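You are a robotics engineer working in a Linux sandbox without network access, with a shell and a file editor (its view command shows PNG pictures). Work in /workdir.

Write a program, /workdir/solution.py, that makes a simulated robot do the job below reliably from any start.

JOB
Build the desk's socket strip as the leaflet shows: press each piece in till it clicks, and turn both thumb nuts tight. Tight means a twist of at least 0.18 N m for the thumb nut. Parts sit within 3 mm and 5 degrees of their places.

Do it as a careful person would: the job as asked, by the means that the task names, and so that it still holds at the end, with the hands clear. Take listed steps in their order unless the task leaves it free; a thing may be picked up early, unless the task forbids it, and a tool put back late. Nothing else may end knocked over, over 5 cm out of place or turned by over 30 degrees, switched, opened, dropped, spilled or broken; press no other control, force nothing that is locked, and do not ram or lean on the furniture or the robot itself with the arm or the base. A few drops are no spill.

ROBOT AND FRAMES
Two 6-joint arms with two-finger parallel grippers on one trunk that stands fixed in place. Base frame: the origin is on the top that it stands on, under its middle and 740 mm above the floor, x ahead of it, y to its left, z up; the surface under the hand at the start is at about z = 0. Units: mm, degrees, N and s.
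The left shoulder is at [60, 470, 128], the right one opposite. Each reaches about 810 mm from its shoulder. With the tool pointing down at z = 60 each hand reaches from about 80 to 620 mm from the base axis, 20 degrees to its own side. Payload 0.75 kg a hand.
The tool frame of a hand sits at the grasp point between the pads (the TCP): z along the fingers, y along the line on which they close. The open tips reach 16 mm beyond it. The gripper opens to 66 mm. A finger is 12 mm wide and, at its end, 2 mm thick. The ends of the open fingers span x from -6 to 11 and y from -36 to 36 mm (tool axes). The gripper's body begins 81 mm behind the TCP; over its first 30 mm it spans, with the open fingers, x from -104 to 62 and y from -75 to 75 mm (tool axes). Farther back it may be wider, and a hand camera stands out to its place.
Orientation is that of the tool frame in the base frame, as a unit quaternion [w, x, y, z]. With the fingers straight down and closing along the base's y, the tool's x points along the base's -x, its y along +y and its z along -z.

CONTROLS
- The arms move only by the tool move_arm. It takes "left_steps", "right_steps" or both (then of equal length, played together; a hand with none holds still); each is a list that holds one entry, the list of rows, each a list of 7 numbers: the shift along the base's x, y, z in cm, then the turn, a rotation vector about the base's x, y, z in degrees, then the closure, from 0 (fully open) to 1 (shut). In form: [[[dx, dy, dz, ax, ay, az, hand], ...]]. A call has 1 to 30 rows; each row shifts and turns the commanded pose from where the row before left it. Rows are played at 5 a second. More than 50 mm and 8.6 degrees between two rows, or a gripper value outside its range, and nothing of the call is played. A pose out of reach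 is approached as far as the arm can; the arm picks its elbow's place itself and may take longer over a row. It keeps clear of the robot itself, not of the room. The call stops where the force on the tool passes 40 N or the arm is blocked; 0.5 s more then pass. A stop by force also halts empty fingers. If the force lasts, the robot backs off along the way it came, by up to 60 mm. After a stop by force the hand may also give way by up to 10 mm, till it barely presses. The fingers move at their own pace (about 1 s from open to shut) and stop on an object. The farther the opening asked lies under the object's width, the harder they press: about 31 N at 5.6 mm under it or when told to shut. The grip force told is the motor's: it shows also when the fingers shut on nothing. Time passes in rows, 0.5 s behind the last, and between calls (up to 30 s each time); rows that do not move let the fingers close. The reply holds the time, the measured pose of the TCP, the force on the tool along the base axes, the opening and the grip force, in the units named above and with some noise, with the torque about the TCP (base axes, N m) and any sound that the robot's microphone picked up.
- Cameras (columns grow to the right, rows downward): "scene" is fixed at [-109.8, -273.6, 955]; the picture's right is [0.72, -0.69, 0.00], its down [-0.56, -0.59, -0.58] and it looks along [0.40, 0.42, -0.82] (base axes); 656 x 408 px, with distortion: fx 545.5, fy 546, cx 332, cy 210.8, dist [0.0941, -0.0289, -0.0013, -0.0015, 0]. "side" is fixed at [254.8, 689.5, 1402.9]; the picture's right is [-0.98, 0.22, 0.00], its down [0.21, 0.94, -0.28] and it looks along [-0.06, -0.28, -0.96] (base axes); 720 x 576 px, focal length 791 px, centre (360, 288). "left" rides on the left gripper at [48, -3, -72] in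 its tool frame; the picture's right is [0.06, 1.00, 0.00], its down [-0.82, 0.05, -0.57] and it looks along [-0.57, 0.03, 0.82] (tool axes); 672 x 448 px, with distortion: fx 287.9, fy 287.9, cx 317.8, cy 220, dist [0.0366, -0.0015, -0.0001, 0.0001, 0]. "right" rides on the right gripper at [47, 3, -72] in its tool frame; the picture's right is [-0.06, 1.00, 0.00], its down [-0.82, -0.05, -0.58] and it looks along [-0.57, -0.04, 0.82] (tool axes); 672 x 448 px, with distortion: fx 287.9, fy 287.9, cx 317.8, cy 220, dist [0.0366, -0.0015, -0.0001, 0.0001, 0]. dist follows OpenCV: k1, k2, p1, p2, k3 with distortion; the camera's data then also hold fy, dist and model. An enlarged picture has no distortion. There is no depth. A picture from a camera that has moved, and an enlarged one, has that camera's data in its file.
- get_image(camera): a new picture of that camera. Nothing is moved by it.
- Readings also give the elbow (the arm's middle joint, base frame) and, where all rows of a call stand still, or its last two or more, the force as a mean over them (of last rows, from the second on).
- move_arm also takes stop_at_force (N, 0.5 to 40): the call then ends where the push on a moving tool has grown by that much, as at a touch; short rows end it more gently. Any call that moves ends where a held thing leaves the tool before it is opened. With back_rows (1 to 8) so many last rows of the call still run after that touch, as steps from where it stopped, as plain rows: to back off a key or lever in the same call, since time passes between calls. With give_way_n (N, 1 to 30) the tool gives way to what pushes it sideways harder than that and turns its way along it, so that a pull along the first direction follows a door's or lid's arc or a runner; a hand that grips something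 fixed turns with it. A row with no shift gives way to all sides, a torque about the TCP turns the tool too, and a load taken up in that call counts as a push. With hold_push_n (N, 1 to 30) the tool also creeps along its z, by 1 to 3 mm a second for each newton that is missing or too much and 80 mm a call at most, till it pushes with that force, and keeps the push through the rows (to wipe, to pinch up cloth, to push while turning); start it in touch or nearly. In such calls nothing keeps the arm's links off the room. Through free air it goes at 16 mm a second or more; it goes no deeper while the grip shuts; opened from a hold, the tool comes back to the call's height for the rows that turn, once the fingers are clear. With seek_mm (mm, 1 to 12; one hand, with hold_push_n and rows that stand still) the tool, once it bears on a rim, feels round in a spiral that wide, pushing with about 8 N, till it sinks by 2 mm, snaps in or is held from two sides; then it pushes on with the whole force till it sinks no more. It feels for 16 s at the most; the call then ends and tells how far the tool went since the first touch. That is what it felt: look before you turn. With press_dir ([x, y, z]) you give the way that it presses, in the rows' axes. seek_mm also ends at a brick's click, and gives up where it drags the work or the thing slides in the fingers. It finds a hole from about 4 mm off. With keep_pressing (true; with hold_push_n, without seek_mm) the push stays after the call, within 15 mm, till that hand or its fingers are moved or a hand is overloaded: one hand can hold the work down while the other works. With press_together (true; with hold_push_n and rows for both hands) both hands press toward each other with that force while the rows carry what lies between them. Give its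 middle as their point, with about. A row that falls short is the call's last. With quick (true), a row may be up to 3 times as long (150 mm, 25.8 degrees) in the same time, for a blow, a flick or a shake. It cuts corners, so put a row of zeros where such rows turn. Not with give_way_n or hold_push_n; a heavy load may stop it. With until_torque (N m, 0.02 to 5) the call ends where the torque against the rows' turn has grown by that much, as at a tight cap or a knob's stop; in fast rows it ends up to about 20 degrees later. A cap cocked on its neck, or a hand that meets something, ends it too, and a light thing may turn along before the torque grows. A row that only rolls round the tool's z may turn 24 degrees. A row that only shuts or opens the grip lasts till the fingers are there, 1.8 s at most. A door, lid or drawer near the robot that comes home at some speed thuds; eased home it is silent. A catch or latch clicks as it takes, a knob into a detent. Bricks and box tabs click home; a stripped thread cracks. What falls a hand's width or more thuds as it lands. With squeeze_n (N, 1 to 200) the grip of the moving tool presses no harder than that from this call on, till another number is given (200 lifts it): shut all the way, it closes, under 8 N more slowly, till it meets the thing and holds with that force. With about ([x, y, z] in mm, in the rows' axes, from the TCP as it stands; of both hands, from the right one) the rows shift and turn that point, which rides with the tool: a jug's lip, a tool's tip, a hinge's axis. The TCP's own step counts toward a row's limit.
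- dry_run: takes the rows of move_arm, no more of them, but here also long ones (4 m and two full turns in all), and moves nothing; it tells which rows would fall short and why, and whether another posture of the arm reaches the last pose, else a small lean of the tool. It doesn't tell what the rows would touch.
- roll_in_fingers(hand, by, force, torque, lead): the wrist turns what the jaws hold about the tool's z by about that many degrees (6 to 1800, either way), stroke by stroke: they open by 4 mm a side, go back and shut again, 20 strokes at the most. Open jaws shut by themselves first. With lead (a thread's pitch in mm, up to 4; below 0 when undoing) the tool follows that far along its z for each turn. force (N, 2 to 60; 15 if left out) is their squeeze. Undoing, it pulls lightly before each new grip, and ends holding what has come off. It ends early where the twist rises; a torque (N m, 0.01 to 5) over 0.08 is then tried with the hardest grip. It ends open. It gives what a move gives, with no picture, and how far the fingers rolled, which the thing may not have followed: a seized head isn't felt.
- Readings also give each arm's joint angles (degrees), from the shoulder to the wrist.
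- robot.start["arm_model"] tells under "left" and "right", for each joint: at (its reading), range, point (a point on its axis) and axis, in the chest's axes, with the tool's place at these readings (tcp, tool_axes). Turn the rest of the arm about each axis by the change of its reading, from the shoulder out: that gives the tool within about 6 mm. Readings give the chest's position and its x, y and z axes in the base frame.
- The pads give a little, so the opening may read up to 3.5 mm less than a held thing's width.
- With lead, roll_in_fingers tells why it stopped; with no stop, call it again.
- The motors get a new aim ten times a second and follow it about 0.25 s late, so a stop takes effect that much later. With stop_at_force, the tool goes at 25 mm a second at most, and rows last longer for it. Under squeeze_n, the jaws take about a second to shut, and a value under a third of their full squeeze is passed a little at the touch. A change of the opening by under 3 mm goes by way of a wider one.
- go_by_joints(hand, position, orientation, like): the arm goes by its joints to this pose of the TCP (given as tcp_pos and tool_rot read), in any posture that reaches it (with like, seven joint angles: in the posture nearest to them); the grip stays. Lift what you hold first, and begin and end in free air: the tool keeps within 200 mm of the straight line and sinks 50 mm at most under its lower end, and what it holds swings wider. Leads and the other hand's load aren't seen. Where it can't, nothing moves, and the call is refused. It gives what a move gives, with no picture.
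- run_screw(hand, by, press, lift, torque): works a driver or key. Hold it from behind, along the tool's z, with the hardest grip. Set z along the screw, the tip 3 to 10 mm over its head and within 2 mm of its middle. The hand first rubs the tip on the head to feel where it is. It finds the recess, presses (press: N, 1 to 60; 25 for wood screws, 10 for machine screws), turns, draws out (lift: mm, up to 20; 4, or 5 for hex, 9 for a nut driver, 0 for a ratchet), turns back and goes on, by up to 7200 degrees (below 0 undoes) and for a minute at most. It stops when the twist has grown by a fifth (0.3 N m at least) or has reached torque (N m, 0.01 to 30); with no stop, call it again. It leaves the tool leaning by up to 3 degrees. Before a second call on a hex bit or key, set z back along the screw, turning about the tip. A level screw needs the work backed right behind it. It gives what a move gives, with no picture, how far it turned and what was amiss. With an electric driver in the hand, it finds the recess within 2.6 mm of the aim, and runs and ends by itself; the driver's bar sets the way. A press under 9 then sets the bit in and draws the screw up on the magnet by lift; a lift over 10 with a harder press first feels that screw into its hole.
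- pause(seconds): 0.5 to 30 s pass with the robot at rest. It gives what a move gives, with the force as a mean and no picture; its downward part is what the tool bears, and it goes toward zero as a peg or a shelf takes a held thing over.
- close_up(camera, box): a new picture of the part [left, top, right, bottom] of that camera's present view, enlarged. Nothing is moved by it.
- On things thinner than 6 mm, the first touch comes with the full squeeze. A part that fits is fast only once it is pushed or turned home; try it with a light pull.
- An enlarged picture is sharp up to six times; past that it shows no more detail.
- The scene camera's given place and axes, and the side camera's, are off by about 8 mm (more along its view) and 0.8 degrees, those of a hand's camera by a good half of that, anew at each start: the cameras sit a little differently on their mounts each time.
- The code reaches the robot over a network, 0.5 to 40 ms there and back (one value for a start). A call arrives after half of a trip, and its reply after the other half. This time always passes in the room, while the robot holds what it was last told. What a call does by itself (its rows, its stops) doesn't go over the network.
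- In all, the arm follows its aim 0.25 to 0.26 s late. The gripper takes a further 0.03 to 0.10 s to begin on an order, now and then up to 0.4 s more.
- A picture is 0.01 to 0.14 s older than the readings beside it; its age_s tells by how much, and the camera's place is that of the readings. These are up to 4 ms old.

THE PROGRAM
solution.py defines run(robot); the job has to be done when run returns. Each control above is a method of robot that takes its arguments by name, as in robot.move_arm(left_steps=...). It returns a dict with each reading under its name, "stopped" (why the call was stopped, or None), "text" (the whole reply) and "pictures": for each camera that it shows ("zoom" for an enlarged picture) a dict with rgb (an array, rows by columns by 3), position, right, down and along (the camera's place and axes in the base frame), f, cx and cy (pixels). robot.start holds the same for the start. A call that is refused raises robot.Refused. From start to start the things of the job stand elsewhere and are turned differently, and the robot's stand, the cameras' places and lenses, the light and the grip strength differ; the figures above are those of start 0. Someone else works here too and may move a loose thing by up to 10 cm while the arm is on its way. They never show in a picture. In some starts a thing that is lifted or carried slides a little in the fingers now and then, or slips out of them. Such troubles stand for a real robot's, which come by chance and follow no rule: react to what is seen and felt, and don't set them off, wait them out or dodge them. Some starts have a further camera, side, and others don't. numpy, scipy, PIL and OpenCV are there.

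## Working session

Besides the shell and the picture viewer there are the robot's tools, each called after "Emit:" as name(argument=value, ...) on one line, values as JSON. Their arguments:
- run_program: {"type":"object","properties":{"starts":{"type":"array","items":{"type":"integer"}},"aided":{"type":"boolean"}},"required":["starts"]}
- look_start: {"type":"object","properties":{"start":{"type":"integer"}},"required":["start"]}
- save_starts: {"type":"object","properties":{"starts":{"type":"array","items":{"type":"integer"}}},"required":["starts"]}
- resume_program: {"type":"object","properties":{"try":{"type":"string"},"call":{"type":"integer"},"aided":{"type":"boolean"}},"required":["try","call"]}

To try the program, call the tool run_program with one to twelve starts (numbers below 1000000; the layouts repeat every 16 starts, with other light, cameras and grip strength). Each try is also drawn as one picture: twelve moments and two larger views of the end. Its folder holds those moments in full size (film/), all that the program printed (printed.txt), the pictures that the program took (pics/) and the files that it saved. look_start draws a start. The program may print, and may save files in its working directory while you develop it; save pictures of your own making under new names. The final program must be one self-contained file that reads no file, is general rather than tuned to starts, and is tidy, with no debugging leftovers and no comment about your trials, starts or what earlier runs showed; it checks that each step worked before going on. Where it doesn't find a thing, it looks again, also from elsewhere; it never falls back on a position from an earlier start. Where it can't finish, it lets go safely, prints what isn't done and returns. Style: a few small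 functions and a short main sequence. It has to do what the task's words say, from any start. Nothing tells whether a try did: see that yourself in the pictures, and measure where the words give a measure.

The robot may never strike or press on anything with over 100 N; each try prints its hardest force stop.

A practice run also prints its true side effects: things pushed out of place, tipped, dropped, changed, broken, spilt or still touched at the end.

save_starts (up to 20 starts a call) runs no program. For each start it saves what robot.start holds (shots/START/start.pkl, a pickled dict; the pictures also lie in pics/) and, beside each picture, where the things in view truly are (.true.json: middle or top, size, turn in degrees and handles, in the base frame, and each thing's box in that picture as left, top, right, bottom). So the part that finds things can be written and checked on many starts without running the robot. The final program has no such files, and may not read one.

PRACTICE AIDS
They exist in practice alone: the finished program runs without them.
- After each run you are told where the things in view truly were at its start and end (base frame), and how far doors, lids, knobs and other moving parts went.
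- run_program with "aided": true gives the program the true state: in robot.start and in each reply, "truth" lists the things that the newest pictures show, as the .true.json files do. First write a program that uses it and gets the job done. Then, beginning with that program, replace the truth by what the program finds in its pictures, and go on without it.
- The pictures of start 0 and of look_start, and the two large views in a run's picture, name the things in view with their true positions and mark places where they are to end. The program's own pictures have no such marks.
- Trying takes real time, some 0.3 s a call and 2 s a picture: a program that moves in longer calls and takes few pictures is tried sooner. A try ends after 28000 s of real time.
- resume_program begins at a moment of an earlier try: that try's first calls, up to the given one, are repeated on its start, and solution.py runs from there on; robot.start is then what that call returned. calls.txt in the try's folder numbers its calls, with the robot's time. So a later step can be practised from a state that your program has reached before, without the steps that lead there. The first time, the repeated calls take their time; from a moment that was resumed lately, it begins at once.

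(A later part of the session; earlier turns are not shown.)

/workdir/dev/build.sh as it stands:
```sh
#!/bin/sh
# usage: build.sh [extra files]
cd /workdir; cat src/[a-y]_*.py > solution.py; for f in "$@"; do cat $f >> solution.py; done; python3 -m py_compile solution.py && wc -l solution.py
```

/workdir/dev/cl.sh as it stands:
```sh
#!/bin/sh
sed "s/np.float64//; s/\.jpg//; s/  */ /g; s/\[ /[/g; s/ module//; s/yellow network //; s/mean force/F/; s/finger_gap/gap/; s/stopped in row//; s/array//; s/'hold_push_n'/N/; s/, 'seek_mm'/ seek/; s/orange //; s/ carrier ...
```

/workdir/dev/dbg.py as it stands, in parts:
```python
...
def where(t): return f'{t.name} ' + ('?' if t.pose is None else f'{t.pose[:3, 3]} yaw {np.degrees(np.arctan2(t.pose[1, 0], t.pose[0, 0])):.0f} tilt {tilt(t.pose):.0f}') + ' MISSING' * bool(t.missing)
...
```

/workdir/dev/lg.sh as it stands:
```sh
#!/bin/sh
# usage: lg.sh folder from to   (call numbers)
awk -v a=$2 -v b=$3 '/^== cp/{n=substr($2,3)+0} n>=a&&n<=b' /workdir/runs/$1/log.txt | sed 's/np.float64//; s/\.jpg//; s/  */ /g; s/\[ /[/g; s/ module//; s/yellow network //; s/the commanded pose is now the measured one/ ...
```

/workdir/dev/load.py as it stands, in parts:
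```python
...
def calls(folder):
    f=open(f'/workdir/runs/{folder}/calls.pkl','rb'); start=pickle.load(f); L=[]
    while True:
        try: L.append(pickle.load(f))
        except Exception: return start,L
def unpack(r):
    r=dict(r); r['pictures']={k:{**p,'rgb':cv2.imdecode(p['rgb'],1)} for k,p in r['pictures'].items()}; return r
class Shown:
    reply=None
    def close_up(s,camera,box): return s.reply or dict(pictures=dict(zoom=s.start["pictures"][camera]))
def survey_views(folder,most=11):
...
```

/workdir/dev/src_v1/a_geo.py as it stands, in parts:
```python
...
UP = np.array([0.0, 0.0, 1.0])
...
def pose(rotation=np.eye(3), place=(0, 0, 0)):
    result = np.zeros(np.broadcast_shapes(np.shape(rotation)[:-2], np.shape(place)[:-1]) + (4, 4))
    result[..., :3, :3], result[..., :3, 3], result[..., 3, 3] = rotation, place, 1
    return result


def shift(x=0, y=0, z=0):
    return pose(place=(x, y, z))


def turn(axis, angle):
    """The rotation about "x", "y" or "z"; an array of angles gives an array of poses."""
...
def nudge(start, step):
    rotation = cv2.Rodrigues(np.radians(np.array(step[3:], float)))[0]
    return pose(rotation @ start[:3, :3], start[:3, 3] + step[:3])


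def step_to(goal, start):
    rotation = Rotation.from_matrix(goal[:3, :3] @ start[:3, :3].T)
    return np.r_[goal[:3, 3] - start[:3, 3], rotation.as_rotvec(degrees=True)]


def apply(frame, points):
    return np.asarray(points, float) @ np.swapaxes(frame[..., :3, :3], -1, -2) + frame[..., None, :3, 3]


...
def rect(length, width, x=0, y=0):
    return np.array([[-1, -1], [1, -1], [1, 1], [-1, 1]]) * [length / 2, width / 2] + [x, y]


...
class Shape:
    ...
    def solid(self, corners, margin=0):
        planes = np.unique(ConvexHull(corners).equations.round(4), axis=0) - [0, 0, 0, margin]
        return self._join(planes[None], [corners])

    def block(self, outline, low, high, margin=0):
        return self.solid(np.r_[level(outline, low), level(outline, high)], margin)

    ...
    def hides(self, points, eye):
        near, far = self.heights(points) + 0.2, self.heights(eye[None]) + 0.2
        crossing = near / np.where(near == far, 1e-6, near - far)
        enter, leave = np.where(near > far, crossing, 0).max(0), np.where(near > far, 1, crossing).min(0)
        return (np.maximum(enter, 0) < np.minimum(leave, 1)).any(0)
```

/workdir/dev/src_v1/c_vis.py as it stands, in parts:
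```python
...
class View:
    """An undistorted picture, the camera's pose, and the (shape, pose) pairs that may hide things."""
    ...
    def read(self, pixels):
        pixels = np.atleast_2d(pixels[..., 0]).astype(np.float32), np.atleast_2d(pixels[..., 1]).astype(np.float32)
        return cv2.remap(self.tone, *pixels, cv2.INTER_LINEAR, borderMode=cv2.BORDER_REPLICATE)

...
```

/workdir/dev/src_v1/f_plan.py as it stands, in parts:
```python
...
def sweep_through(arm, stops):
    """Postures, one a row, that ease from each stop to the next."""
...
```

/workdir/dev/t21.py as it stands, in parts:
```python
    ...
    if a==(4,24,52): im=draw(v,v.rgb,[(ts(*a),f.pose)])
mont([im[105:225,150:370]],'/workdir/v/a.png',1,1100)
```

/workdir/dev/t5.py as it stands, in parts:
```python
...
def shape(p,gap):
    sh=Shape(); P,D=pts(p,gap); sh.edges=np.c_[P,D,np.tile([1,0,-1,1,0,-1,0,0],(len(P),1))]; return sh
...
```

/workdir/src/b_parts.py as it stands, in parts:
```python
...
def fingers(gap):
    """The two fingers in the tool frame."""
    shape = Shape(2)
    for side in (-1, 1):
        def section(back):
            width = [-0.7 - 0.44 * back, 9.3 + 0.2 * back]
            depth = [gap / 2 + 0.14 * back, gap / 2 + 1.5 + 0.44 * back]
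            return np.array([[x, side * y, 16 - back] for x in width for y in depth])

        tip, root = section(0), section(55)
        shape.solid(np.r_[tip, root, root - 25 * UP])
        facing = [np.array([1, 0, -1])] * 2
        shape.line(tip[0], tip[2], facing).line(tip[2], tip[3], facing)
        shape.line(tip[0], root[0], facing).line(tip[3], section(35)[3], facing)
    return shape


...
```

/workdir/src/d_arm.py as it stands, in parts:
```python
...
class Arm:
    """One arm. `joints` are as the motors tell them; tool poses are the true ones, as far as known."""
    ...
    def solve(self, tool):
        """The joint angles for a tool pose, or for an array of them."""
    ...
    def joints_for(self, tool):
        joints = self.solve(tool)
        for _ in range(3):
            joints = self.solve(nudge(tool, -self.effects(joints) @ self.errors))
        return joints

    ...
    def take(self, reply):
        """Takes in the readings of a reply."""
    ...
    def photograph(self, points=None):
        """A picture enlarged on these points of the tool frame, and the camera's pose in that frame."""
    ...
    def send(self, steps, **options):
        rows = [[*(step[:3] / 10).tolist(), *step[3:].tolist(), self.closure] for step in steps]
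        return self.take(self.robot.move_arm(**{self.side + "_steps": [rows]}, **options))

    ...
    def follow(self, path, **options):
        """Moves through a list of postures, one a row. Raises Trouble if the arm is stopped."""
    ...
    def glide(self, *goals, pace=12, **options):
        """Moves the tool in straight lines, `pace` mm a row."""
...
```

View /workdir/runs/016_start9/film.png

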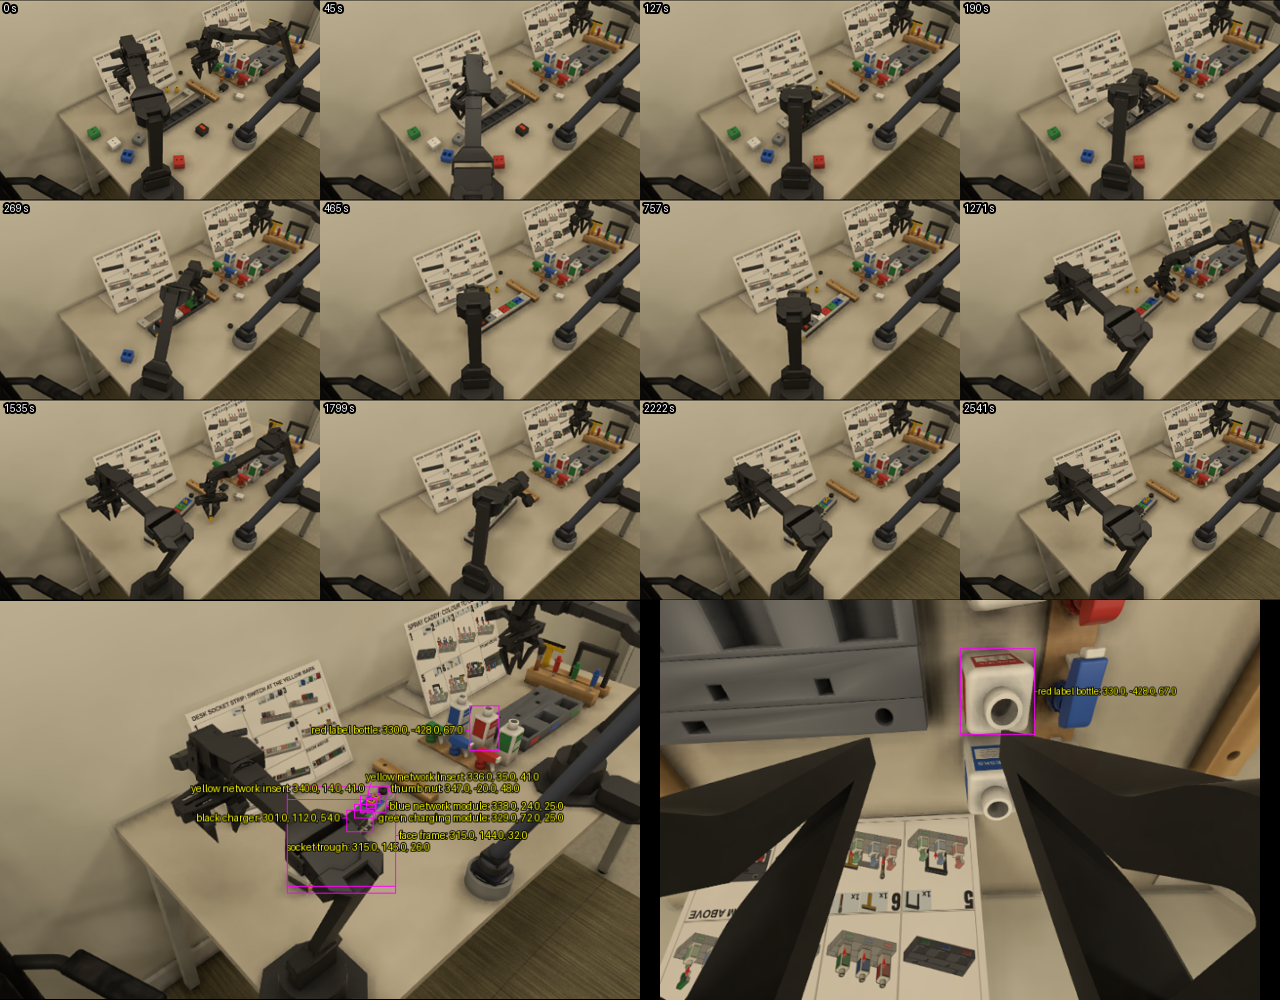

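```bash
cd /workdir; cat dev/mont.py; cat dev/t23.py; cat > dev/t30.py <<'E'
from load import *
st,L=calls('016_start2')
rb=Shown(); rb.start=st; arms={}
out=[];want=[65,58,44,34,24,15]
for name,kw,r in L:
    if name=='close_up':
        side=kw['camera']
        if side not in arms:
            rb.reply=unpack(r); arms[side]=Arm(rb,side); continue
        a=arms[side]
        if kw['box'][2]-kw['box'][0]<600: continue
        for w in want:
            if abs(a.gap-w)<2.5:
                want.remove(w); rb.reply=unpack(r); p,cam=a.photograph(); v=View(p,cam)
                im=(255*(p['rgb'][:,:,::-1]/255.)**(1/1.6)).astype(np.uint8).copy()
                g=np.stack(np.meshgrid(np.arange(4,672,8.),np.arange(4,448,8.)),-1).reshape(-1,2)
                P=apply(cam,np.c_[(g-v.centre)/v.focal*200,np.full(len(g),200)])
                h=fingers(round(a.gap)-1).hides(P,cam[:3,3])
                for u in g[h]: cv2.circle(im,tuple(u.astype(int)),1,(255,0,255),-1)
                cv2.putText(im,f'{side} {a.gap}',(10,30),0,1,(0,0,255),2); out.append(im); break
    else:
        for a in arms.values(): a.take(r)
while len(out)<6: out.append(out[0]*0)
cv2.imwrite('/workdir/v/a.png',cv2.resize(np.vstack([np.hstack(out[:3]),np.hstack(out[3:6])]),None,fx=.7,fy=.7,interpolation=cv2.INTER_AREA))
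E
python3 - <<'E'
s=open('/workdir/src/b_parts.py').read()
s=s.replace("""        shape.solid(np.r_[tip, root, root - 25 * UP])
""","""        shape.solid(np.r_[tip, root, root - 25 * UP]).block(rect(50, 70, -11, side * (gap / 2 + 55)), -70, -36)
""")
open('/workdir/src/b_parts.py','w').write(s)
E
cd dev; python3 t30.py
```

```text
import sys,cv2,numpy as np,os
def mont(fs,out,cols=3,w=672,gain=1.0):
    ims=[]
    for f in fs:
        im=cv2.imread(f) if isinstance(f,str) else f
        im=cv2.resize(im,(w,int(w*im.shape[0]/im.shape[1])),interpolation=cv2.INTER_AREA if w<im.shape[1] else cv2.INTER_CUBIC)
        if gain!=1: im=(255*(im/255.)**(1/gain)).astype(np.uint8)
        if isinstance(f,str): cv2.putText(im,os.path.basename(f)[:-4],(5,20),0,0.6,(0,255,255),2)
        ims.append(im)
    h=max(i.shape[0] for i in ims)
    ims=[np.pad(i,((0,h-i.shape[0]),(0,0),(0,0))) for i in ims]
    while len(ims)%cols: ims.append(np.zeros_like(ims[0]))
    cv2.imwrite(out,np.vstack([np.hstack(ims[i:i+cols]) for i in range(0,len(ims),cols)]))
if __name__=='__main__':
    mont(sys.argv[5:],sys.argv[1],int(sys.argv[2]),int(sys.argv[3]),float(sys.argv[4]))
# replays a recorded survey through the dev build, to catch plain errors
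import sys,os,pickle; sys.path.insert(0,'/workdir/dev'); from load import calls,unpack
os.makedirs('/tmp/w',exist_ok=True); os.chdir('/tmp/w'); G={}; exec(compile(open('/workdir/solution.py').read(),'solution.py','exec'),G)
class R:
    class Refused(Exception): pass
    def __init__(s,f): s.start,s.L=calls(f)
    def __getattr__(s,name):
        def c(**kw):
            while s.L[0][0]!=name: s.L.pop(0); print('skip')
            if len(s.L)<int(sys.argv[2]): raise SystemExit
            return unpack(s.L.pop(0)[2])
        return c
G['run'](R(sys.argv[1]))
```

View /workdir/v/a.png

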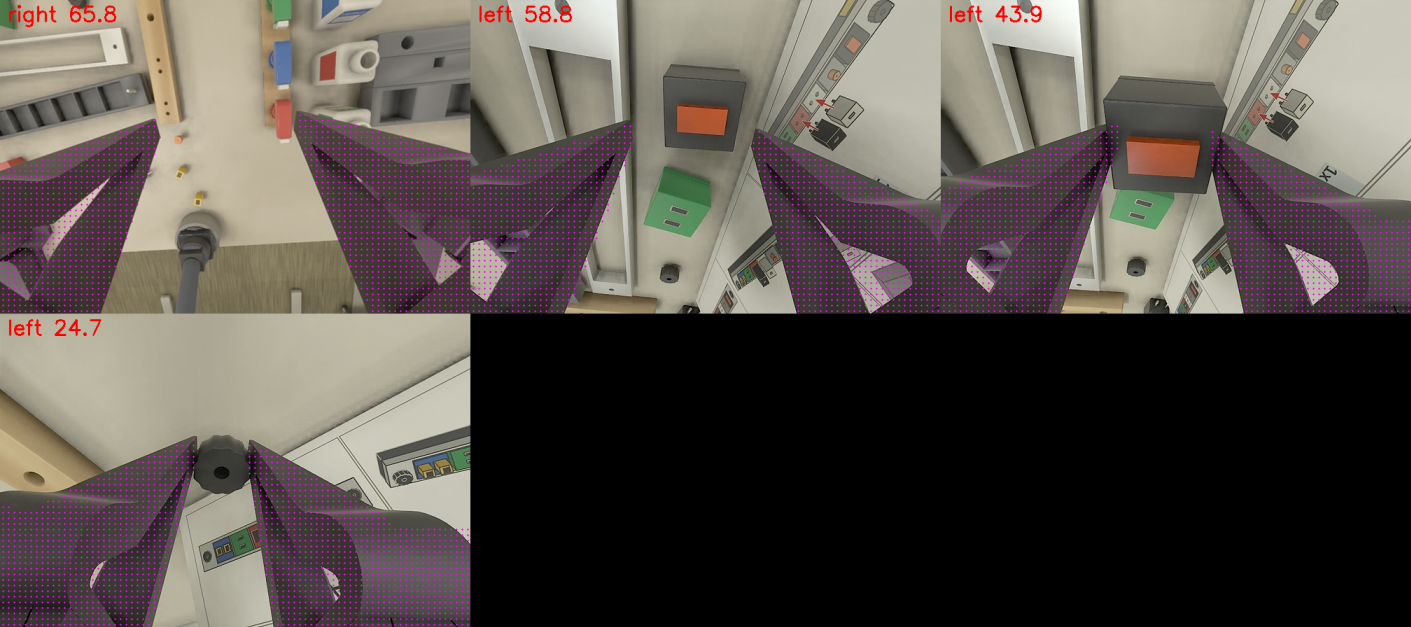

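```bash
cd /workdir; sed -i 's/rect(50, 70, -11, side/rect(52, 70, -10, side/' src/b_parts.py; for s in 3 5 6 7 8 9 13; do echo "-- $s"; awk '/^== cp/{p=($0~/thumb nut/)} p' runs/016_start$s/log.txt | grep -A1 -E 'line_up|press_in|seek' | grep -E '\->|seek' | head -7 | dev/cl.sh 170; done
```

```text
-- 3
 #245 {N: 8 seek: 3} t: 431.6 | F: [-0.14, -0.12, 7.16] | gap: 24.5 | went: [-0.2, 4.1, -4.7] |  10: sank
-- 5
 #264 {N: 8 seek: 3} t: 466.1 | F: [-1.21, -0.18, 9.26] | gap: 24.5 | went: [-0.7, -4.1, -5.9]
 #348 {N: 8 seek: 3} t: 910.8 | F: [-1.25, -0.18, 9.3] | gap: 24 | went: [3.1, 3.2, -6.5] |  10: sank
-- 6
 #250 {N: 8 seek: 3} t: 401.1 | F: [-0.16, 0.06, 8.48] | gap: 24.1 | went: [0.3, 1.6, -6] |  10: sank
-- 7
-- 8
 #243 {N: 8 seek: 3} t: 435.4 | F: [-0.8, 0.76, 9.56] | gap: 24.8 | went: [0.1, -0.2, -1.1]
 #328 {N: 8 seek: 3} t: 882.5 | F: [-0.54, -1.13, 8.94] | gap: 24.5 | went: [-1.8, 2.5, -6.6] |  10: sank
-- 9
 #240 {N: 8 seek: 3} t: 406.4 | F: [-0.2, -0.03, 9.08] | gap: 23.9 | went: [-2.1, -0.2, -2.5]
 #337 {N: 8 seek: 3} t: 885 | F: [-0.35, -0.56, 8.99] | gap: 24.9 | went: [-3.5, 0.7, -6.7] |  10: sank
-- 13
 #235 {N: 8 seek: 3} t: 425.5 | F: [-0.8, -0.12, 8.98] | gap: 24.2 | went: [0.1, -4.6, -0.9]
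 #323 {N: 8 seek: 3} t: 879.1 | F: [-0.05, 2.24, 8.69] | gap: 23.9 | went: [0.3, 0.3, -5.2] |  10: sank
```

```bash
cd /workdir; for s in 3 5 6 8 9 13; do echo "-- $s"; awk '/^== cp/{p=($0~/thumb nut/)} p' runs/016_start$s/log.txt | grep -E "\-> \(array" | head -4 | dev/cl.sh 170; done; dev/lg.sh 016_start3 225 250 | dev/cl.sh 150 | head -40
```

```text
-- 3
 -> (([1.8, 1.4, 10.2, 0.2, -0.7, 0 ]), 'lean', 1)
 -> (([-7.4, -2.2, 3.2, 12.1, 2.1, -0.2]), 'clicked', False)
-- 5
 -> (([-1.2, -0.6, 14.4, -0.1, 0.5, -0.2]), 'lean', 3)
 -> (([-0.4, -0.5, 5.6, -0.3, -1.2, -0.3]), 'clicked', False)
 -> (([-0.5, -0 , 16.1, -0.3, 0 , 0 ]), 'lean', 0)
 -> (([0 , -2.3, 2.9, -0.1, -0.1, 0.1]), 'clicked', False)
-- 6
 -> (([-0.3, -0.2, 15.5, -0.1, 0.2, -0.3]), 'lean', 1)
 -> (([-1.7, -0.1, 3.1, 0.2, 1.7, 0.5]), 'clicked', False)
-- 8
 -> (([-0 , 0.4, 15.6, -0 , -0.6, -0.1]), 'lean', 1)
 -> (([1.7, 1.6, 1.6, 1 , -2.4, 0.5]), 'clicked', False)
 -> (([-0.1, -0.5, 13.5, -0.4, -0.1, -0.1]), 'lean', 0)
 -> (([-2.6, -0.5, 3.2, -0.4, -0.3, -0.2]), 'clicked', False)
-- 9
 -> (([1.5, 0 , 15.3, 0.1, -0.2, 0.8]), 'lean', 1)
 -> (([1.8, 1.8, 1.9, 2.9, -2.8, 0.3]), 'clicked', False)
 -> (([-0.6, -2.4, 18.3, -0.3, 0.3, -0.4]), 'lean', 1)
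 -> (([-1.8, -1 , 3 , 0.1, -0.1, -0.6]), 'clicked', False)
-- 13
 -> (([-0.5, -0.5, 14.8, 0.1, 0.1, -0.1]), 'lean', 1)
 -> (([2.1, -0.1, 3.6, 0.5, 2.7, 0.4]), 'clicked', False)
 -> (([-0.1, 0.4, 14.7, 0.4, 0.1, 0.1]), 'lean', 1)
 -> (([0.4, 0.3, 3.8, -0.1, 0.1, -0.2]), 'clicked', False)
== cp229 cpu=59 thumb nut
 f230_99 thumb nut s0.67 c0.95 sh1.00 m3.5 [-0 2.4 -1.4 2 -0.4 0.3]
 line_up #230 t=405.9 right
 f232_100 thumb nut s0.73 c0.95 sh0.96 m4 [0.5 -0.6 -1.4 0.4 1.7 0.2]
 f232_101 trough s0.79 c0.74 sh0.39 m9.1 [1.8 1.7 7 0.9 0.4 0.4]
 f234_102 thumb nut s0.70 c0.94 sh0.94 m3.8 [-0.1 -0.1 -0.5 0.1 -0.4 -0.1]
 f234_103 trough s0.78 c0.75 sh0.42 m10.1 [-0 0.2 0.4 -0 0.1 -0 ]
 f239_104 thumb nut s0.64 c0.94 sh0.94 m3.2 [0.7 -0.1 0.1 0.2 -0.7 -0.2]
 f239_105 trough s0.75 c0.69 sh0.34 m7.9 [-0.2 0.2 0.5 0.1 0.1 0 ]
 -> (([1.8, 1.4, 10.2, 0.2, -0.7, 0 ]), 'lean', 1)
 press_in #243 t=422.5 right
 #245 {N: 8 seek: 3} t: 431.6 | F: [-0.14, -0.12, 7.16] | gap: 24.5 | went: [-0.2, 4.1, -4.7] |  10: sank
 f246_106 thumb nut s0.62 c0.98 sh0.95 m2.7 [0.1 0.2 -0.1 -2.3 -12 -1.1]
 f246_107 trough s0.78 c0.70 sh0.36 m8.8 [0.1 0.6 0.8 0.1 0 0.1]
 -> (([-7.4, -2.2, 3.2, 12.1, 2.1, -0.2]), 'clicked', False)
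== cp248 cpu=61 thumb nut
 tighten #248 t=434.7 thumb nut [203.7 -6.6 51.6] yaw -96 tilt 12
 f250_108 trough s0.79 c0.82 sh0.89 m14.2 [0.6 -0.9 3.1 0.1 -0.1 -0.1]
 #252 {'by': 720} t: 463.7 | F: [-0.24, -0.98, 0.3] | gap: 0 | fingers rolled: 160 | strokes: 2 | stopped: the grip shut on nothing
 f256_109 trough s0.80 c0.84 sh0.91 m15.4 [0.3 0.6 0.3 0 0.1 0.3]
 #258 {'by': 720} t: 511.5 | F: [-0.19, -1.22, 1.32] | gap: 0.1 | fingers rolled: 520 | strokes: 4 | stopped: the grip shut on nothing
 f262_110 trough s0.81 c0.82 sh0.95 m15.8 [0.6 -0.2 -0 -0 0.1 0.1]
 #264 {'by': 720} t: 583.7 | F: [0.67, 0.52, 0.62] | gap: 51.9 | fingers rolled: 720 | strokes: 6
 f268_111 trough s0.81 c0.84 sh0.94 m16 [-0.6 -2.6 0 0 -0.1 -0.2]
 #270 {'by': 720} t: 639.3 | F: [-0.1, -0.85, -0.41] | gap: 11.8 | fingers rolled: 643 | strokes: 6 | stopped: it turns too hard, or the strokes slip,
 f274_112 trough s0.80 c0.83 sh0.89 m15.2 [0.4 -0.9 0.1 0 -0.1 0.1]
 #276 {'by': 720} t: 668 | F: [0.34, 1.65, 0.64] | gap: 0 | fingers rolled: 81 | strokes: 2 | stopped: the grip shut on nothing
 f280_113 trough s0.79 c0.82 sh0.91 m14.8 [0.7 0.1 0 0 -0.1 0.2]
 #282 {'by': 720} t: 718.2 | F: [-0.05, 0.88, 2.43] | gap: 0.5 | fingers rolled: 340 | strokes: 5 | stopped: the grip shut on nothing
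 f286_114 trough s0.79 c0.83 sh0.91 m15 [0.4 -0.2 0.3 0 -0 0.1]
 #288 {'by': 720} t: 781.7 | F: [-0.1, -0.98, -0.78] | gap: 12.3 | fingers rolled: 700 | strokes: 7 | stopped: it turns too hard, or the strokes slip,
 f292_115 trough s0.80 c0.83 sh0.91 m15.2 [0.3 -0.6 0.1 0 -0 -0 ]
 #294 {'by': 720} t: 815.9 | F: [0.04, -0.1, 0.47] | gap: 0 | fingers rolled: 121 | strokes: 3 | stopped: the grip shut on nothing
 f298_116 trough s0.80 c0.84 sh0.92 m15.2 [1.1 -1.2 0.2 0 -0 0.3]
 #300 {'by': 720} t: 870.1 | F: [-0.03, 1.46, 3.05] | gap: 0.4 | fingers rolled: 520 | strokes: 5 | stopped: the grip shut on nothing
 f304_117 trough s0.81 c0.83 sh0.90 m15.4 [0 -0.3 0 -0 -0 0.1]
 #306 {'by': 720} t: 895.6 | F: [0.45, 1.25, 2.89] | gap: 0.1 | fingers rolled: 106 | strokes: 2 | stopped: the grip shut on nothing
 sits #308 t=898.7 thumb nut [209 -19 48.5] yaw -95 tilt 0
 f309_118 trough s0.82 c0.70 sh0.46 m11.3 [0.9 -1.6 2 0.3 0.3 0.1]
 f309_119 thumb nut s0.17 c0.11 sh0.76 m-3.8 [0.1 -0.5 -5.8 0.3 0 0.1]
```

```bash
cd /workdir; cat > dev/t31.py <<'E'
from load import *
f,a,b=sys.argv[1],int(sys.argv[2]),int(sys.argv[3])
st,L=calls(f); rb=Shown(); rb.start=st
Arm.find_mount=lambda s:True
arms={s:Arm(rb,s) for s in('left','right')}
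for n,(name,kw,r) in enumerate(L,1):
    if name!='move_arm':
        if name!='close_up':
            for x in arms.values(): x.take(r)
        elif a<=n<=b: print(n,'pic')
        continue
    side='left' if 'left_steps' in kw else 'right'; arm=arms[side]; R0,J0=arm.reading,arm.joints
    T=R0
    for row in kw[side+'_steps'][0]: T=nudge(T,np.r_[np.array(row[:3])*10,row[3:6]])
    for x in arms.values(): x.take(r)
    if a<=n<=b: print(n,len(kw[side+'_steps'][0]),'cmd',np.round(arm.solve(T)-J0,2),'got',np.round(arm.joints-J0,2),'d',step_to(arm.reading,R0)[:3].round(1), 'J',arm.joints.round(0) if n==a else '')
E
cd dev; python3 t31.py 016_start3 231 245;  python3 t31.py 016_start9 326 337
```

```text
231 21 cmd [ 24.59   9.21 -17.1    4.39   6.76 120.02] got [ 25.17  10.15 -21.71   1.68  12.7  121.7 ] d [-144.5  152.8   26.3] J [73. 39. 67.  1. 74. 79.]
232 pic
233 2 cmd [ 0.1  -3.51  2.27 -1.48 -2.63 -0.1 ] got [ 0.05 -1.43  1.82 -1.11 -2.3   0.01] d [ 3.2 -0.9  2.9] J 
234 pic
235 5 cmd [-0.39  4.25 -0.17  1.09 -0.62 -0.61] got [-0.16  2.08  0.27  0.92 -1.08 -0.68] d [ -1.4   1.1 -18.8] J 
236 3 cmd [ 0.37 -3.42  0.02 -0.93  0.67  0.6 ] got [ 0.06 -0.77 -0.1  -0.74  0.81  0.29] d [ 1.4 -2.1  6.9] J 
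237 2 cmd [ 0.01 -0.    0.13  0.95 -0.93 -0.04] got [ 0.15 -0.24 -0.06  0.51 -0.28  0.57] d [-2.4  2.3  2.4] J 
238 2 cmd [-0.42  3.12 -0.14 -0.76 -0.14 -0.79] got [-0.12  1.19 -0.17 -0.6  -0.57 -0.74] d [ 3.4  0.8 -9.1] J 
239 pic
240 3 cmd [-0.17 -3.35 -0.34  1.61  1.23 -0.36] got [-0.4  -1.25 -0.18  1.5   0.97 -0.63] d [-1.9 -0.8 11.4] J 
241 3 cmd [ 0.52  3.5   0.02 -0.98 -0.36  0.58] got [ 0.34  0.96 -0.03 -0.71 -0.15  0.54] d [-0.5  0.  -7.9] J 
242 2 cmd [-0.41 -3.05  0.17  0.84  0.21 -0.6 ] got [-0.14 -1.06  0.33  0.71 -0.04 -0.35] d [-1.3 -0.2  7.3] J 
243 3 cmd [ 0.23  3.53 -1.05 -0.99  0.42  0.38] got [-0.01  1.14  0.02 -0.82  0.06  0.12] d [ 2.3 -2.1 -9.7] J 
244 2 cmd [ 0.13 -2.8   1.    0.96 -1.36 -0.42] got [ 0.2  -0.33  0.12  0.39 -0.76 -0.16] d [-2.1  3.1  2.2] J 
245 10 cmd [0. 0. 0. 0. 0. 0.] got [-0.02 -0.32  2.43  0.81 -4.88 -0.71] d [-0.8  5.2 -8.9] J 
326 pic
327 3 cmd [ 0.58  0.1   0.73 -0.15 -1.4   0.56] got [ 0.3   0.36  0.2  -0.23 -1.14  0.07] d [-0.2  3.2 -4. ] J 
328 2 cmd [-0.13 -2.91  0.51  0.65 -0.26  0.2 ] got [ 0.12 -0.7   0.23  0.15 -0.08  0.57] d [-1.4  0.5  4.6] J 
329 3 cmd [-0.3   3.32 -0.07 -0.66 -0.05 -0.63] got [-0.09  0.88  0.36 -0.3  -0.12 -0.46] d [ 0.4 -2.8 -9. ] J 
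330 3 cmd [-0.04 -3.08 -0.65  0.79 -0.06  0.4 ] got [-0.14 -0.92  0.14  0.66 -0.46  0.  ] d [-0.1  2.   6.8] J 
331 pic
332 2 cmd [ 0.47  3.39 -0.6  -1.13  0.96  0.11] got [ 0.14  0.89 -0.18 -0.79  0.75  0.02] d [ 0.1 -2.9 -6.3] J 
333 3 cmd [ 0.03 -3.08 -0.04  0.79 -0.71  0.03] got [ 0.09 -0.76 -0.2   0.54 -0.28  0.15] d [-0.9  3.6  7.1] J 
334 3 cmd [-0.34  3.3   0.28 -0.93  0.09 -0.35] got [-0.15  0.71  0.45 -0.9  -0.41 -0.42] d [ 2.9 -3.4 -7.9] J 
335 3 cmd [ 0.4  -3.   -0.9   1.12  0.78  0.63] got [ 0.19 -0.81 -0.23  1.01  0.65  0.63] d [-4.4  2.1  7.6] J 
336 5 cmd [-0.38  3.8   0.53 -1.06 -1.42 -0.51] got [-0.15  1.13  0.04 -0.51 -1.33 -0.52] d [ 4.1  1.5 -9.5] J 
337 10 cmd [0. 0. 0. 0. 0. 0.] got [ 0.92  0.51  0.53 -1.25 -0.6   2.07] d [-3.6  1.  -6.5] J 
```

```bash
cd /workdir; cat > dev/x_fine.py <<'E'

def run(robot):
    np.set_printoptions(suppress=True, linewidth=200, precision=1)
    Arm.find_mount = lambda s: True
    arm = Arm(robot, 'left'); rng = np.random.default_rng(0)
    def arrive(goal, hold, back):
        joints = arm.joints_for(goal)
        sinking = arm.joints_for(shift(z=-5) @ goal) - joints
        way = np.where(abs(sinking) > 0.05, np.sign(sinking), np.where(arm.play < 0, -1, 1))
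        arm.follow([joints - way * back] * hold + [joints] * hold)
    for place, lean in (((330, 250, 200), 0), ((330, -20, 200), 0), ((250, 330, 200), 40)):
        base = pose(place=place) @ turn('y', 180 - lean)
        arm.follow(sweep_through(arm, [arm.joints, arm.joints_for(base)]))
        print(place, lean, arm.joints)
        for hold, back in ((1, 0.3), (2, 0.3), (3, 0.15), (3, 0.4)):
            E = []
            for k in range(6):
                goal = nudge(base, rng.normal(size=6) * [2, 2, 2, .7, .7, .7]); e = []
                for it in range(3):
                    arrive(goal, hold, back); m = step_to(arm.tool, goal); e += [norm(m[:2]), abs(m[2]), norm(m[3:])]
                arm.glide(shift(z=-8) @ goal, pace=3); m = step_to(arm.tool, shift(z=-8) @ goal); e += [norm(m[:2]), abs(m[2]), norm(m[3:])]
                E.append(e)
            print(hold, back, np.mean(E, 0), 'max', np.max(E, 0)[::3])
E
dev/build.sh dev/x_fine.py
```

```text
1442 solution.py
```

Emit:
run_program(starts=[0])

```text
start 0: the program crashed; ended at 158 s after 98 calls; force stops 0; side effects: none; picture: runs/017_start0/film.png
truly, at the start (base frame, mm): socket trough middle [287.0, 245.0, 26.0], turned -91.0 degrees; face frame middle [378.0, 228.0, 8.0], turned -92.0 degrees; black switch module middle [179.0, 573.0, 19.0], turned 138.0 degrees; grey fuse module middle [408.0, 482.0, 17.0], turned -84.0 degrees; white socket module middle [498.0, 579.0, 17.0], turned -47.0 degrees; red socket module middle [230.0, 498.0, 17.0], turned 77.0 degrees; green charging module middle [61.0, 325.0, 17.0], turned -61.0 degrees; blue network module middle [343.0, 587.0, 17.0], turned -17.0 degrees; thumb nut middle [533.0, -42.0, 8.0], turned -21.0 degrees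; yellow network insert middle [200.0, 18.0, 15.0], turned -21.0 degrees; thumb nut middle [448.0, 22.0, 8.0], turned -4.0 degrees; yellow network insert middle [221.0, 88.0, 15.0], turned -22.0 degrees; white charger middle [440.0, -150.0, 12.0], turned 120.0 degrees; black charger middle [250.0, -134.0, 12.0], turned -126.0 degrees; orange fuse carrier middle [383.0, 13.0, 15.0], turned 100.0 degrees; red spray head middle [251.0, -240.0, 37.0], turned -90.0 degrees
truly, at the end (base frame, mm): socket trough middle [287.0, 245.0, 26.0], turned -91.0 degrees; face frame middle [378.0, 228.0, 8.0], turned -92.0 degrees; black switch module middle [179.0, 573.0, 19.0], turned 138.0 degrees; grey fuse module middle [408.0, 482.0, 17.0], turned -84.0 degrees; white socket module middle [498.0, 579.0, 17.0], turned -47.0 degrees; red socket module middle [230.0, 498.0, 17.0], turned 77.0 degrees; green charging module middle [61.0, 325.0, 17.0], turned -61.0 degrees; blue network module middle [343.0, 587.0, 17.0], turned -17.0 degrees; thumb nut middle [533.0, -42.0, 8.0], turned -21.0 degrees; yellow network insert middle [200.0, 18.0, 15.0], turned -21.0 degrees; thumb nut middle [448.0, 22.0, 8.0], turned -4.0 degrees; yellow network insert middle [221.0, 88.0, 15.0], turned -22.0 degrees; white charger middle [440.0, -150.0, 12.0], turned 120.0 degrees; black charger middle [250.0, -134.0, 12.0], turned -126.0 degrees; orange fuse carrier middle [383.0, 13.0, 15.0], turned 100.0 degrees; blue spray head middle [341.0, -240.0, 37.0], turned -90.0 degrees
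(330, 250, 200) 0 [-39.2   9.8  86.1   0.3  84.4 -39.1]
1 0.3 [1.6 2.6 0.4 0.8 0.7 0.3 1.  0.9 0.3 0.9 1.9 0.5] max [2.6 1.3 1.5 1.9]
2 0.3 [0.9 1.1 0.3 0.8 1.  0.3 0.9 1.  0.3 0.8 0.9 0.2] max [1.8 1.4 1.7 1.4]
3 0.15 [0.9 0.9 0.3 0.8 0.7 0.3 0.6 0.6 0.2 1.1 1.  0.2] max [1.8 1.2 1.  1.8]
3 0.4 [1.  1.  0.3 0.8 0.4 0.3 1.2 0.6 0.3 0.9 0.9 0.3] max [1.3 1.3 1.8 1.3]
Traceback (most recent call last):
  File "solution.py", line 1432, in run
    arm.follow(sweep_through(arm, [arm.joints, arm.joints_for(base)]))
    ~~~~~~~~~~^^^^^^^^^^^^^^^^^^^^^^^^^^^^^^^^^^^^^^^^^^^^^^^^^^^^^^^^
  File "solution.py", line 671, in follow
    raise Trouble(f"the {self.side} arm fell short")
<run_path>.Trouble: the left arm fell short
```

```bash
cd /workdir; cat > dev/x_fine.py <<'E'

def run(robot):
    np.set_printoptions(suppress=True, linewidth=200, precision=2)
    Arm.find_mount = lambda s: True
    arm = Arm(robot, 'left')
    base = pose(place=(330, 150, 220)) @ turn('y', 180)
    arm.follow(sweep_through(arm, [arm.joints, arm.joints_for(base)]))
    way = np.array([1, 1, 1, 1, -1, 1]); J = arm.joints; print(J)
    def rep(tag, T0): print(tag, (arm.joints - J), step_to(arm.reading, T0)[:3])
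    T0 = arm.reading
    for k in range(4):
        j = arm.joints; arm.follow([j - way * .3] * 2 + [j] * 2); rep('back-forth', T0)
    for k in range(3):
        arm.send([np.zeros(6)] * 4); rep('rest', T0)
    for ax in range(3):
        T0 = arm.reading; out = []
        for d in [0.4] * 14 + [-0.4] * 18:
            arm.send([np.eye(6)[ax] * d * (3 if ax == 2 else 1)]); out.append(step_to(arm.reading, T0)[:3])
        print('axis', ax); print(np.array(out).T.round(1))
E
dev/build.sh dev/x_fine.py
```

```text
1438 solution.py
```

Emit:
run_program(starts=[0], aided=true)

```text
start 0: the program ran to its end; ended at 85 s after 104 calls; force stops 0; side effects: none; picture: runs/018_start0/film.png
truly, at the start (base frame, mm): socket trough middle [287.0, 245.0, 26.0], turned -91.0 degrees; face frame middle [378.0, 228.0, 8.0], turned -92.0 degrees; black switch module middle [179.0, 573.0, 19.0], turned 138.0 degrees; grey fuse module middle [408.0, 482.0, 17.0], turned -84.0 degrees; white socket module middle [498.0, 579.0, 17.0], turned -47.0 degrees; red socket module middle [230.0, 498.0, 17.0], turned 77.0 degrees; green charging module middle [61.0, 325.0, 17.0], turned -61.0 degrees; blue network module middle [343.0, 587.0, 17.0], turned -17.0 degrees; thumb nut middle [533.0, -42.0, 8.0], turned -21.0 degrees; yellow network insert middle [200.0, 18.0, 15.0], turned -21.0 degrees; thumb nut middle [448.0, 22.0, 8.0], turned -4.0 degrees; yellow network insert middle [221.0, 88.0, 15.0], turned -22.0 degrees; white charger middle [440.0, -150.0, 12.0], turned 120.0 degrees; black charger middle [250.0, -134.0, 12.0], turned -126.0 degrees; orange fuse carrier middle [383.0, 13.0, 15.0], turned 100.0 degrees; red spray head middle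 [251.0, -240.0, 37.0], turned -90.0 degrees
truly, at the end (base frame, mm): socket trough middle [287.0, 245.0, 26.0], turned -91.0 degrees; face frame middle [378.0, 228.0, 8.0], turned -92.0 degrees; black switch module middle [179.0, 573.0, 19.0], turned 138.0 degrees; grey fuse module middle [408.0, 482.0, 17.0], turned -84.0 degrees; white socket module middle [498.0, 579.0, 17.0], turned -47.0 degrees; red socket module middle [230.0, 498.0, 17.0], turned 77.0 degrees; green charging module middle [61.0, 325.0, 17.0], turned -61.0 degrees; blue network module middle [343.0, 587.0, 17.0], turned -17.0 degrees; thumb nut middle [533.0, -42.0, 8.0], turned -21.0 degrees; yellow network insert middle [200.0, 18.0, 15.0], turned -21.0 degrees; thumb nut middle [448.0, 22.0, 8.0], turned -4.0 degrees; yellow network insert middle [221.0, 88.0, 15.0], turned -22.0 degrees; white charger middle [440.0, -150.0, 12.0], turned 120.0 degrees; black charger middle [250.0, -134.0, 12.0], turned -126.0 degrees; orange fuse carrier middle [383.0, 13.0, 15.0], turned 100.0 degrees; red spray head middle [251.0, -240.0, 37.0], turned -90.0 degrees
[-49.72  23.16  65.34   0.03  92.07 -49.83]
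back-forth [ 0.18 -0.06 -0.21  0.03 -0.06  0.18] [1.6 0.3 1.5]
back-forth [ 0.08 -0.2  -0.24  0.05 -0.21 -0.03] [ 1.4 -0.4  2.7]
back-forth [ 0.08  0.09 -0.41  0.04 -0.16 -0.03] [ 1.9 -1.1  1.5]
back-forth [ 0.07 -0.18  0.1  -0.05 -0.33  0.07] [ 0.6 -0.2  0.8]
rest [ 0.12 -0.14  0.14  0.03 -0.32  0.12] [1.  0.3 0.3]
rest [ 0.16 -0.15  0.21  0.03 -0.38  0.16] [1.2 0.5 0. ]
rest [ 0.17 -0.05  0.15  0.01 -0.26  0.17] [ 1.2  0.6 -0.4]
axis 0
[[-0.1  0.   0.5  0.6  1.1  1.2  1.3  1.9  2.   2.8  3.4  3.5  4.2  4.4  4.5  4.6  4.7  4.7  4.7  4.7  4.7  4.5  4.2  4.1  3.8  3.4  3.1  3.   2.9  2.7  1.9  1.6]
 [-0.1 -0.1 -0.3 -0.4 -0.1 -0.2 -0.2  0.4  0.3  0.4  0.  -0.1  0.2  0.2  0.1  0.  -0.1 -0.1 -0.1 -0.1 -0.1 -0.2 -0.1  0.  -0.2 -0.5 -0.5 -0.4 -0.4 -0.5 -0.4 -0.5]
 [-0.5 -0.7 -2.  -2.  -2.3 -2.5 -2.4 -2.6 -2.6 -2.9 -3.3 -3.2 -3.  -2.9 -2.8 -3.  -3.1 -3.  -3.1 -3.2 -3.4 -3.5 -3.5 -3.7 -3.8 -4.  -4.7 -4.9 -5.1 -5.2 -5.7 -6.4]]
axis 1
[[-0.1 -0.2 -0.3 -0.4 -0.5 -0.5 -1.1 -1.2 -1.3 -1.3 -1.4 -1.1 -1.3 -1.1 -1.  -1.1 -1.1 -1.1 -1.2 -1.2 -1.2 -1.2 -1.2 -1.9 -1.9 -1.9 -2.  -2.4 -2.  -2.  -2.  -2.2]
 [-0.1 -0.1  0.4  0.5  0.6  0.6  0.9  1.   1.2  1.3  1.5  2.   2.5  3.2  3.2  3.3  3.3  3.3  3.3  3.3  3.2  3.1  3.1  2.4  2.3  2.2  2.2  1.4  1.   0.9  0.8  0.2]
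 [-0.1 -0.2 -0.9 -1.1 -1.2 -1.3 -2.5 -2.8 -2.8 -2.9 -3.6 -3.7 -3.8 -4.1 -4.7 -4.8 -4.8 -4.7 -4.7 -4.5 -4.4 -4.2 -4.1 -4.3 -4.1 -3.9 -3.5 -2.8 -2.1 -1.9 -1.8 -1.5]]
axis 2
[[-0.2 -0.6 -0.9 -0.9 -0.5 -0.7 -0.5 -0.7 -0.2 -0.4 -0.6 -0.6 -0.7 -0.5 -0.4 -0.3 -0.2  0.2  0.2  0.1  0.4  0.4  0.7  0.4  0.6  0.5  0.5  0.7  0.7  0.5  0.7  0.8]
 [-0.2 -0.1 -0.6 -0.8 -1.1 -0.5 -1.  -0.9 -1.6 -1.4 -1.  -1.1 -0.9 -0.9 -0.9 -1.1 -1.5 -2.  -1.8 -1.8 -2.  -2.  -2.3 -2.1 -2.3 -2.1 -2.1 -2.5 -2.3 -2.3 -2.4 -2.5]
 [ 0.1  1.4  3.6  4.9  7.3  8.4  9.9 10.3 13.3 13.6 14.3 17.2 17.4 18.  18.1 18.1 17.9 17.7 15.9 14.1 13.1 11.9 11.7  9.7  8.6  6.2  6.1  5.6  3.2  1.5  1.3  0.6]]
```

```bash
cd /workdir; for s in 8 9; do echo "-- $s"; awk '/^== cp/{p=($0~/charger/)} p' runs/016_start$s/log.txt | grep -vE '^ +f[0-9]+_[0-9]+.jpg (trough|block)|find' | head -42 | dev/cl.sh 140; done
```

```text
-- 8
== cp485 cpu=99 white charger
 fetch #485 t=1522.1 white charger [364.1 -210.5 9.5] yaw -136 tilt 90
 f488_191 white charger s0.84 c0.56 sh1.00 m3.4 [0.5 1.6 5.3 -0.5 -0.5 -0.3]
 f488_192 white charger s0.42 c0.51 sh1.00 m-0.8 [-2.6 -5.1 -3 -0.8 0.4 0.9]
 f490_194 white charger s0.68 c0.56 sh1.00 m2.3 [0 -1.2 0.3 -0.6 -0.4 -0.1]
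 f490_195 white charger s0.20 c0.43 sh1.00 m-3.6 [-1.7 6.9 -2.1 0.1 -0.4 -1.7]
 -> [('right', 'width', (37), 'gap', 36, 'lean', 30)]
== cp493 cpu=100 white charger
 f494_196 white charger s0.78 c0.57 sh1.00 m3.5 [-1.1 1.1 2 0.1 0.2 -0.3]
 line_up #494 t=1537 right
 f497_197 white charger s0.78 c0.77 sh1.00 m4.4 [-1 0.1 -1.3 -0.2 -0.2 -0 ]
 f498_199 white charger s0.78 c0.75 sh1.00 m4.3 [-0.1 -0 -0.1 -0 -0 0 ]
 f503_201 white charger s0.85 c0.81 sh1.00 m5.2 [0.3 -0 -0 -0.1 -0.2 -0.1]
 -> (([1.4, 0.6, 18.6, 0 , -0.5, 0 ]), 'lean', 59)
 press_in #507 t=1558.9 right
 #509 {N: 15 seek: 3} t: 1566.3 | F: [-1.89, -3.8, 7.75] | gap: 36 | went: [0.3, -1.4, -13.8] |  10: sank
 f510_203 white charger s0.82 c0.89 sh0.80 m5.1 [-0.7 -0.1 0.3 -0.2 2.3 0.2]
 #511 {N: 26} t: 1569.2 | F: [-4.44, -7.84, 12.7] | gap: 36.2
 -> (([-1.6, 4.7, 1.4, 2.8, 1.6, 0.1]), 'clicked', False)
== cp513 cpu=102 white charger
 push_home #513 t=1572 white charger [328.7 114.9 53.1] yaw 92 tilt 3
 #517 {N: 28} t: 1584 | F: [0.08, 0.41, 3.91] | gap: 35.8
 sits #518 t=1585.6 white charger [323.7 112.4 51.6] yaw 92 tilt 0
 f519_207 white charger s0.26 c0.83 sh0.69 m-1 [0.2 -0.9 10 -0.1 -0.8 -1.3]
 -> ('sits', 'white charger', False, ([-0 , -0.1, -0 , 0 , -0 , -0 ]))
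 recover #519 t=1585.6 right
== cp520 cpu=103 white charger
 search #520 t=1587.1 white charger [323.7 112.4 51.6] yaw 92 tilt 0 MISSING
!! #557 Trouble('the white charger was not found')
 recover #557 t=1687.5 left
== cp558 cpu=119 white charger
 search #558 t=1697 white charger ? MISSING
!! #584 Trouble('the white charger was not found')
 recover #584 t=1749.9 left
== cp585 cpu=128 white charger
 search #585 t=1758.2 white charger ? MISSING
!! #612 Trouble('the white charger was not found')
 recover #612 t=1820.8 left
== cp613 cpu=138 white charger
 search #613 t=1830.1 white charger ? MISSING
!! #641 Trouble('the white charger was not found')
 recover #641 t=1899.5 left
-- 9
== cp527 cpu=94 white charger
 fetch #527 t=1660.8 white charger [202.7 -240.4 9.5] yaw -72 tilt 90
 f530_200 white charger s0.78 c0.74 sh1.00 m3.6 [1 8.1 5.8 0.1 0.2 -0.2]
 f530_201 white charger s0.40 c0.65 sh1.00 m-0.4 [3.9 2.4 -1.5 0.3 -0.5 1.2]
 f532_202 white charger s0.71 c0.58 sh1.00 m3 [-0.3 -0.6 0.4 -0 -0.6 -0 ]
 f532_203 white charger s0.23 c0.65 sh1.00 m-1.8 [-0.8 -5 0 -0.1 0.4 0.2]
 -> [('right', 'width', (37), 'gap', 35.8, 'lean', 0)]
== cp535 cpu=95 white charger
 f536_204 white charger s0.77 c0.74 sh1.00 m4.6 [-0.4 0 0 0 -0.5 -0.2]
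 set_down #536 t=1674.5 right
 f538_205 white charger s0.77 c0.57 sh1.00 m3.8 [-0.1 -0.3 0.4 -0 -0.1 -0.1]
== cp541 cpu=96 white charger
 fetch #541 t=1683.6 white charger [210 90 9.5] yaw -30 tilt 90
 f544_206 white charger s0.72 c0.73 sh1.00 m3.6 [-5.5 2.8 2.9 0 0.3 0.6]
 f544_207 white charger s0.47 c0.65 sh1.00 m0.2 [0.5 -0.6 -2.5 0.7 -0.4 -1.7]
 f546_208 white charger s0.65 c0.59 sh1.00 m2.5 [-0.4 0.4 0 -0.6 0.3 0.1]
 f546_209 white charger s0.32 c0.66 sh1.00 m-1.3 [-4.6 3.5 -1.6 0.3 -0.1 -0.1]
 -> [('left', 'width', (37), 'gap', 35.8, 'lean', 40)]
== cp549 cpu=97 white charger
 f550_210 white charger s0.67 c0.60 sh0.98 m2.3 [-1.6 -1.2 0.8 0.6 -0.5 -0.4]
 line_up #550 t=1700.9 left
 f553_211 white charger s0.69 c0.62 sh1.00 m3.1 [-0.3 0.8 -0.7 -1.2 5.4 0.1]
 f555_213 white charger s0.75 c0.43 sh1.00 m3 [0.9 0.6 1.3 1 -5 0.3]
 f555_214 white charger s0.72 c0.42 sh1.00 m2.5 [-10.8 -1.7 -4.5 -8.7 43.7 -0.2]
!! #555 Trouble('the white charger does not sit in the fingers as it should')
 recover #555 t=1710.2 left
== cp557 cpu=98 white charger
 f558_215 white charger s0.67 c0.48 sh1.00 m2.4 [-0 0.1 0.2 0.1 0.2 -0 ]
 line_up #558 t=1713.2 left
 f560_216 white charger s0.65 c0.46 sh1.00 m1.8 [-0.6 -0.1 0.8 1 -5.6 0.1]
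 f562_218 white charger s0.66 c0.57 sh1.00 m2.3 [0.7 -0.1 -0.1 0 -0.2 -0.2]
 f567_220 white charger s0.71 c0.56 sh1.00 m3.1 [-0.3 0.3 -0.8 -1.2 5.6 0.3]
 -> (([-0.5, 0.4, 22.5, -0.1, 0.2, -0.2]), 'lean', 56)
 press_in #571 t=1725.5 left
 #573 {N: 15 seek: 3} t: 1730.9 | F: [-2.8, 2.94, 8.27] | gap: 35.8 | went: [0.1, 1.3, -10.9] |  10: sank
 f574_222 white charger s0.75 c0.50 sh0.83 m3 [-0.8 -0.1 0.9 0.4 -0.5 -0.2]
 #575 {N: 26} t: 1733.9 | F: [-7.3, 8.72, 19] | gap: 36.1 | heard: snap
 -> (([1.2, 4 , -1.3, 4 , -1 , -0.1]), 'clicked', True)
== cp577 cpu=100 white charger
 sits #577 t=1736.6 white charger [315.1 167.4 50.2] yaw 102 tilt 4
 f578_225 white charger s0.65 c0.63 sh0.63 m1 [2 -0 0.1 -0.7 1.9 0.4]
 -> ('sits', 'white charger', np.True_, ([0.5, 1.9, 0.1, -2 , -0.3, 0.4]))
```

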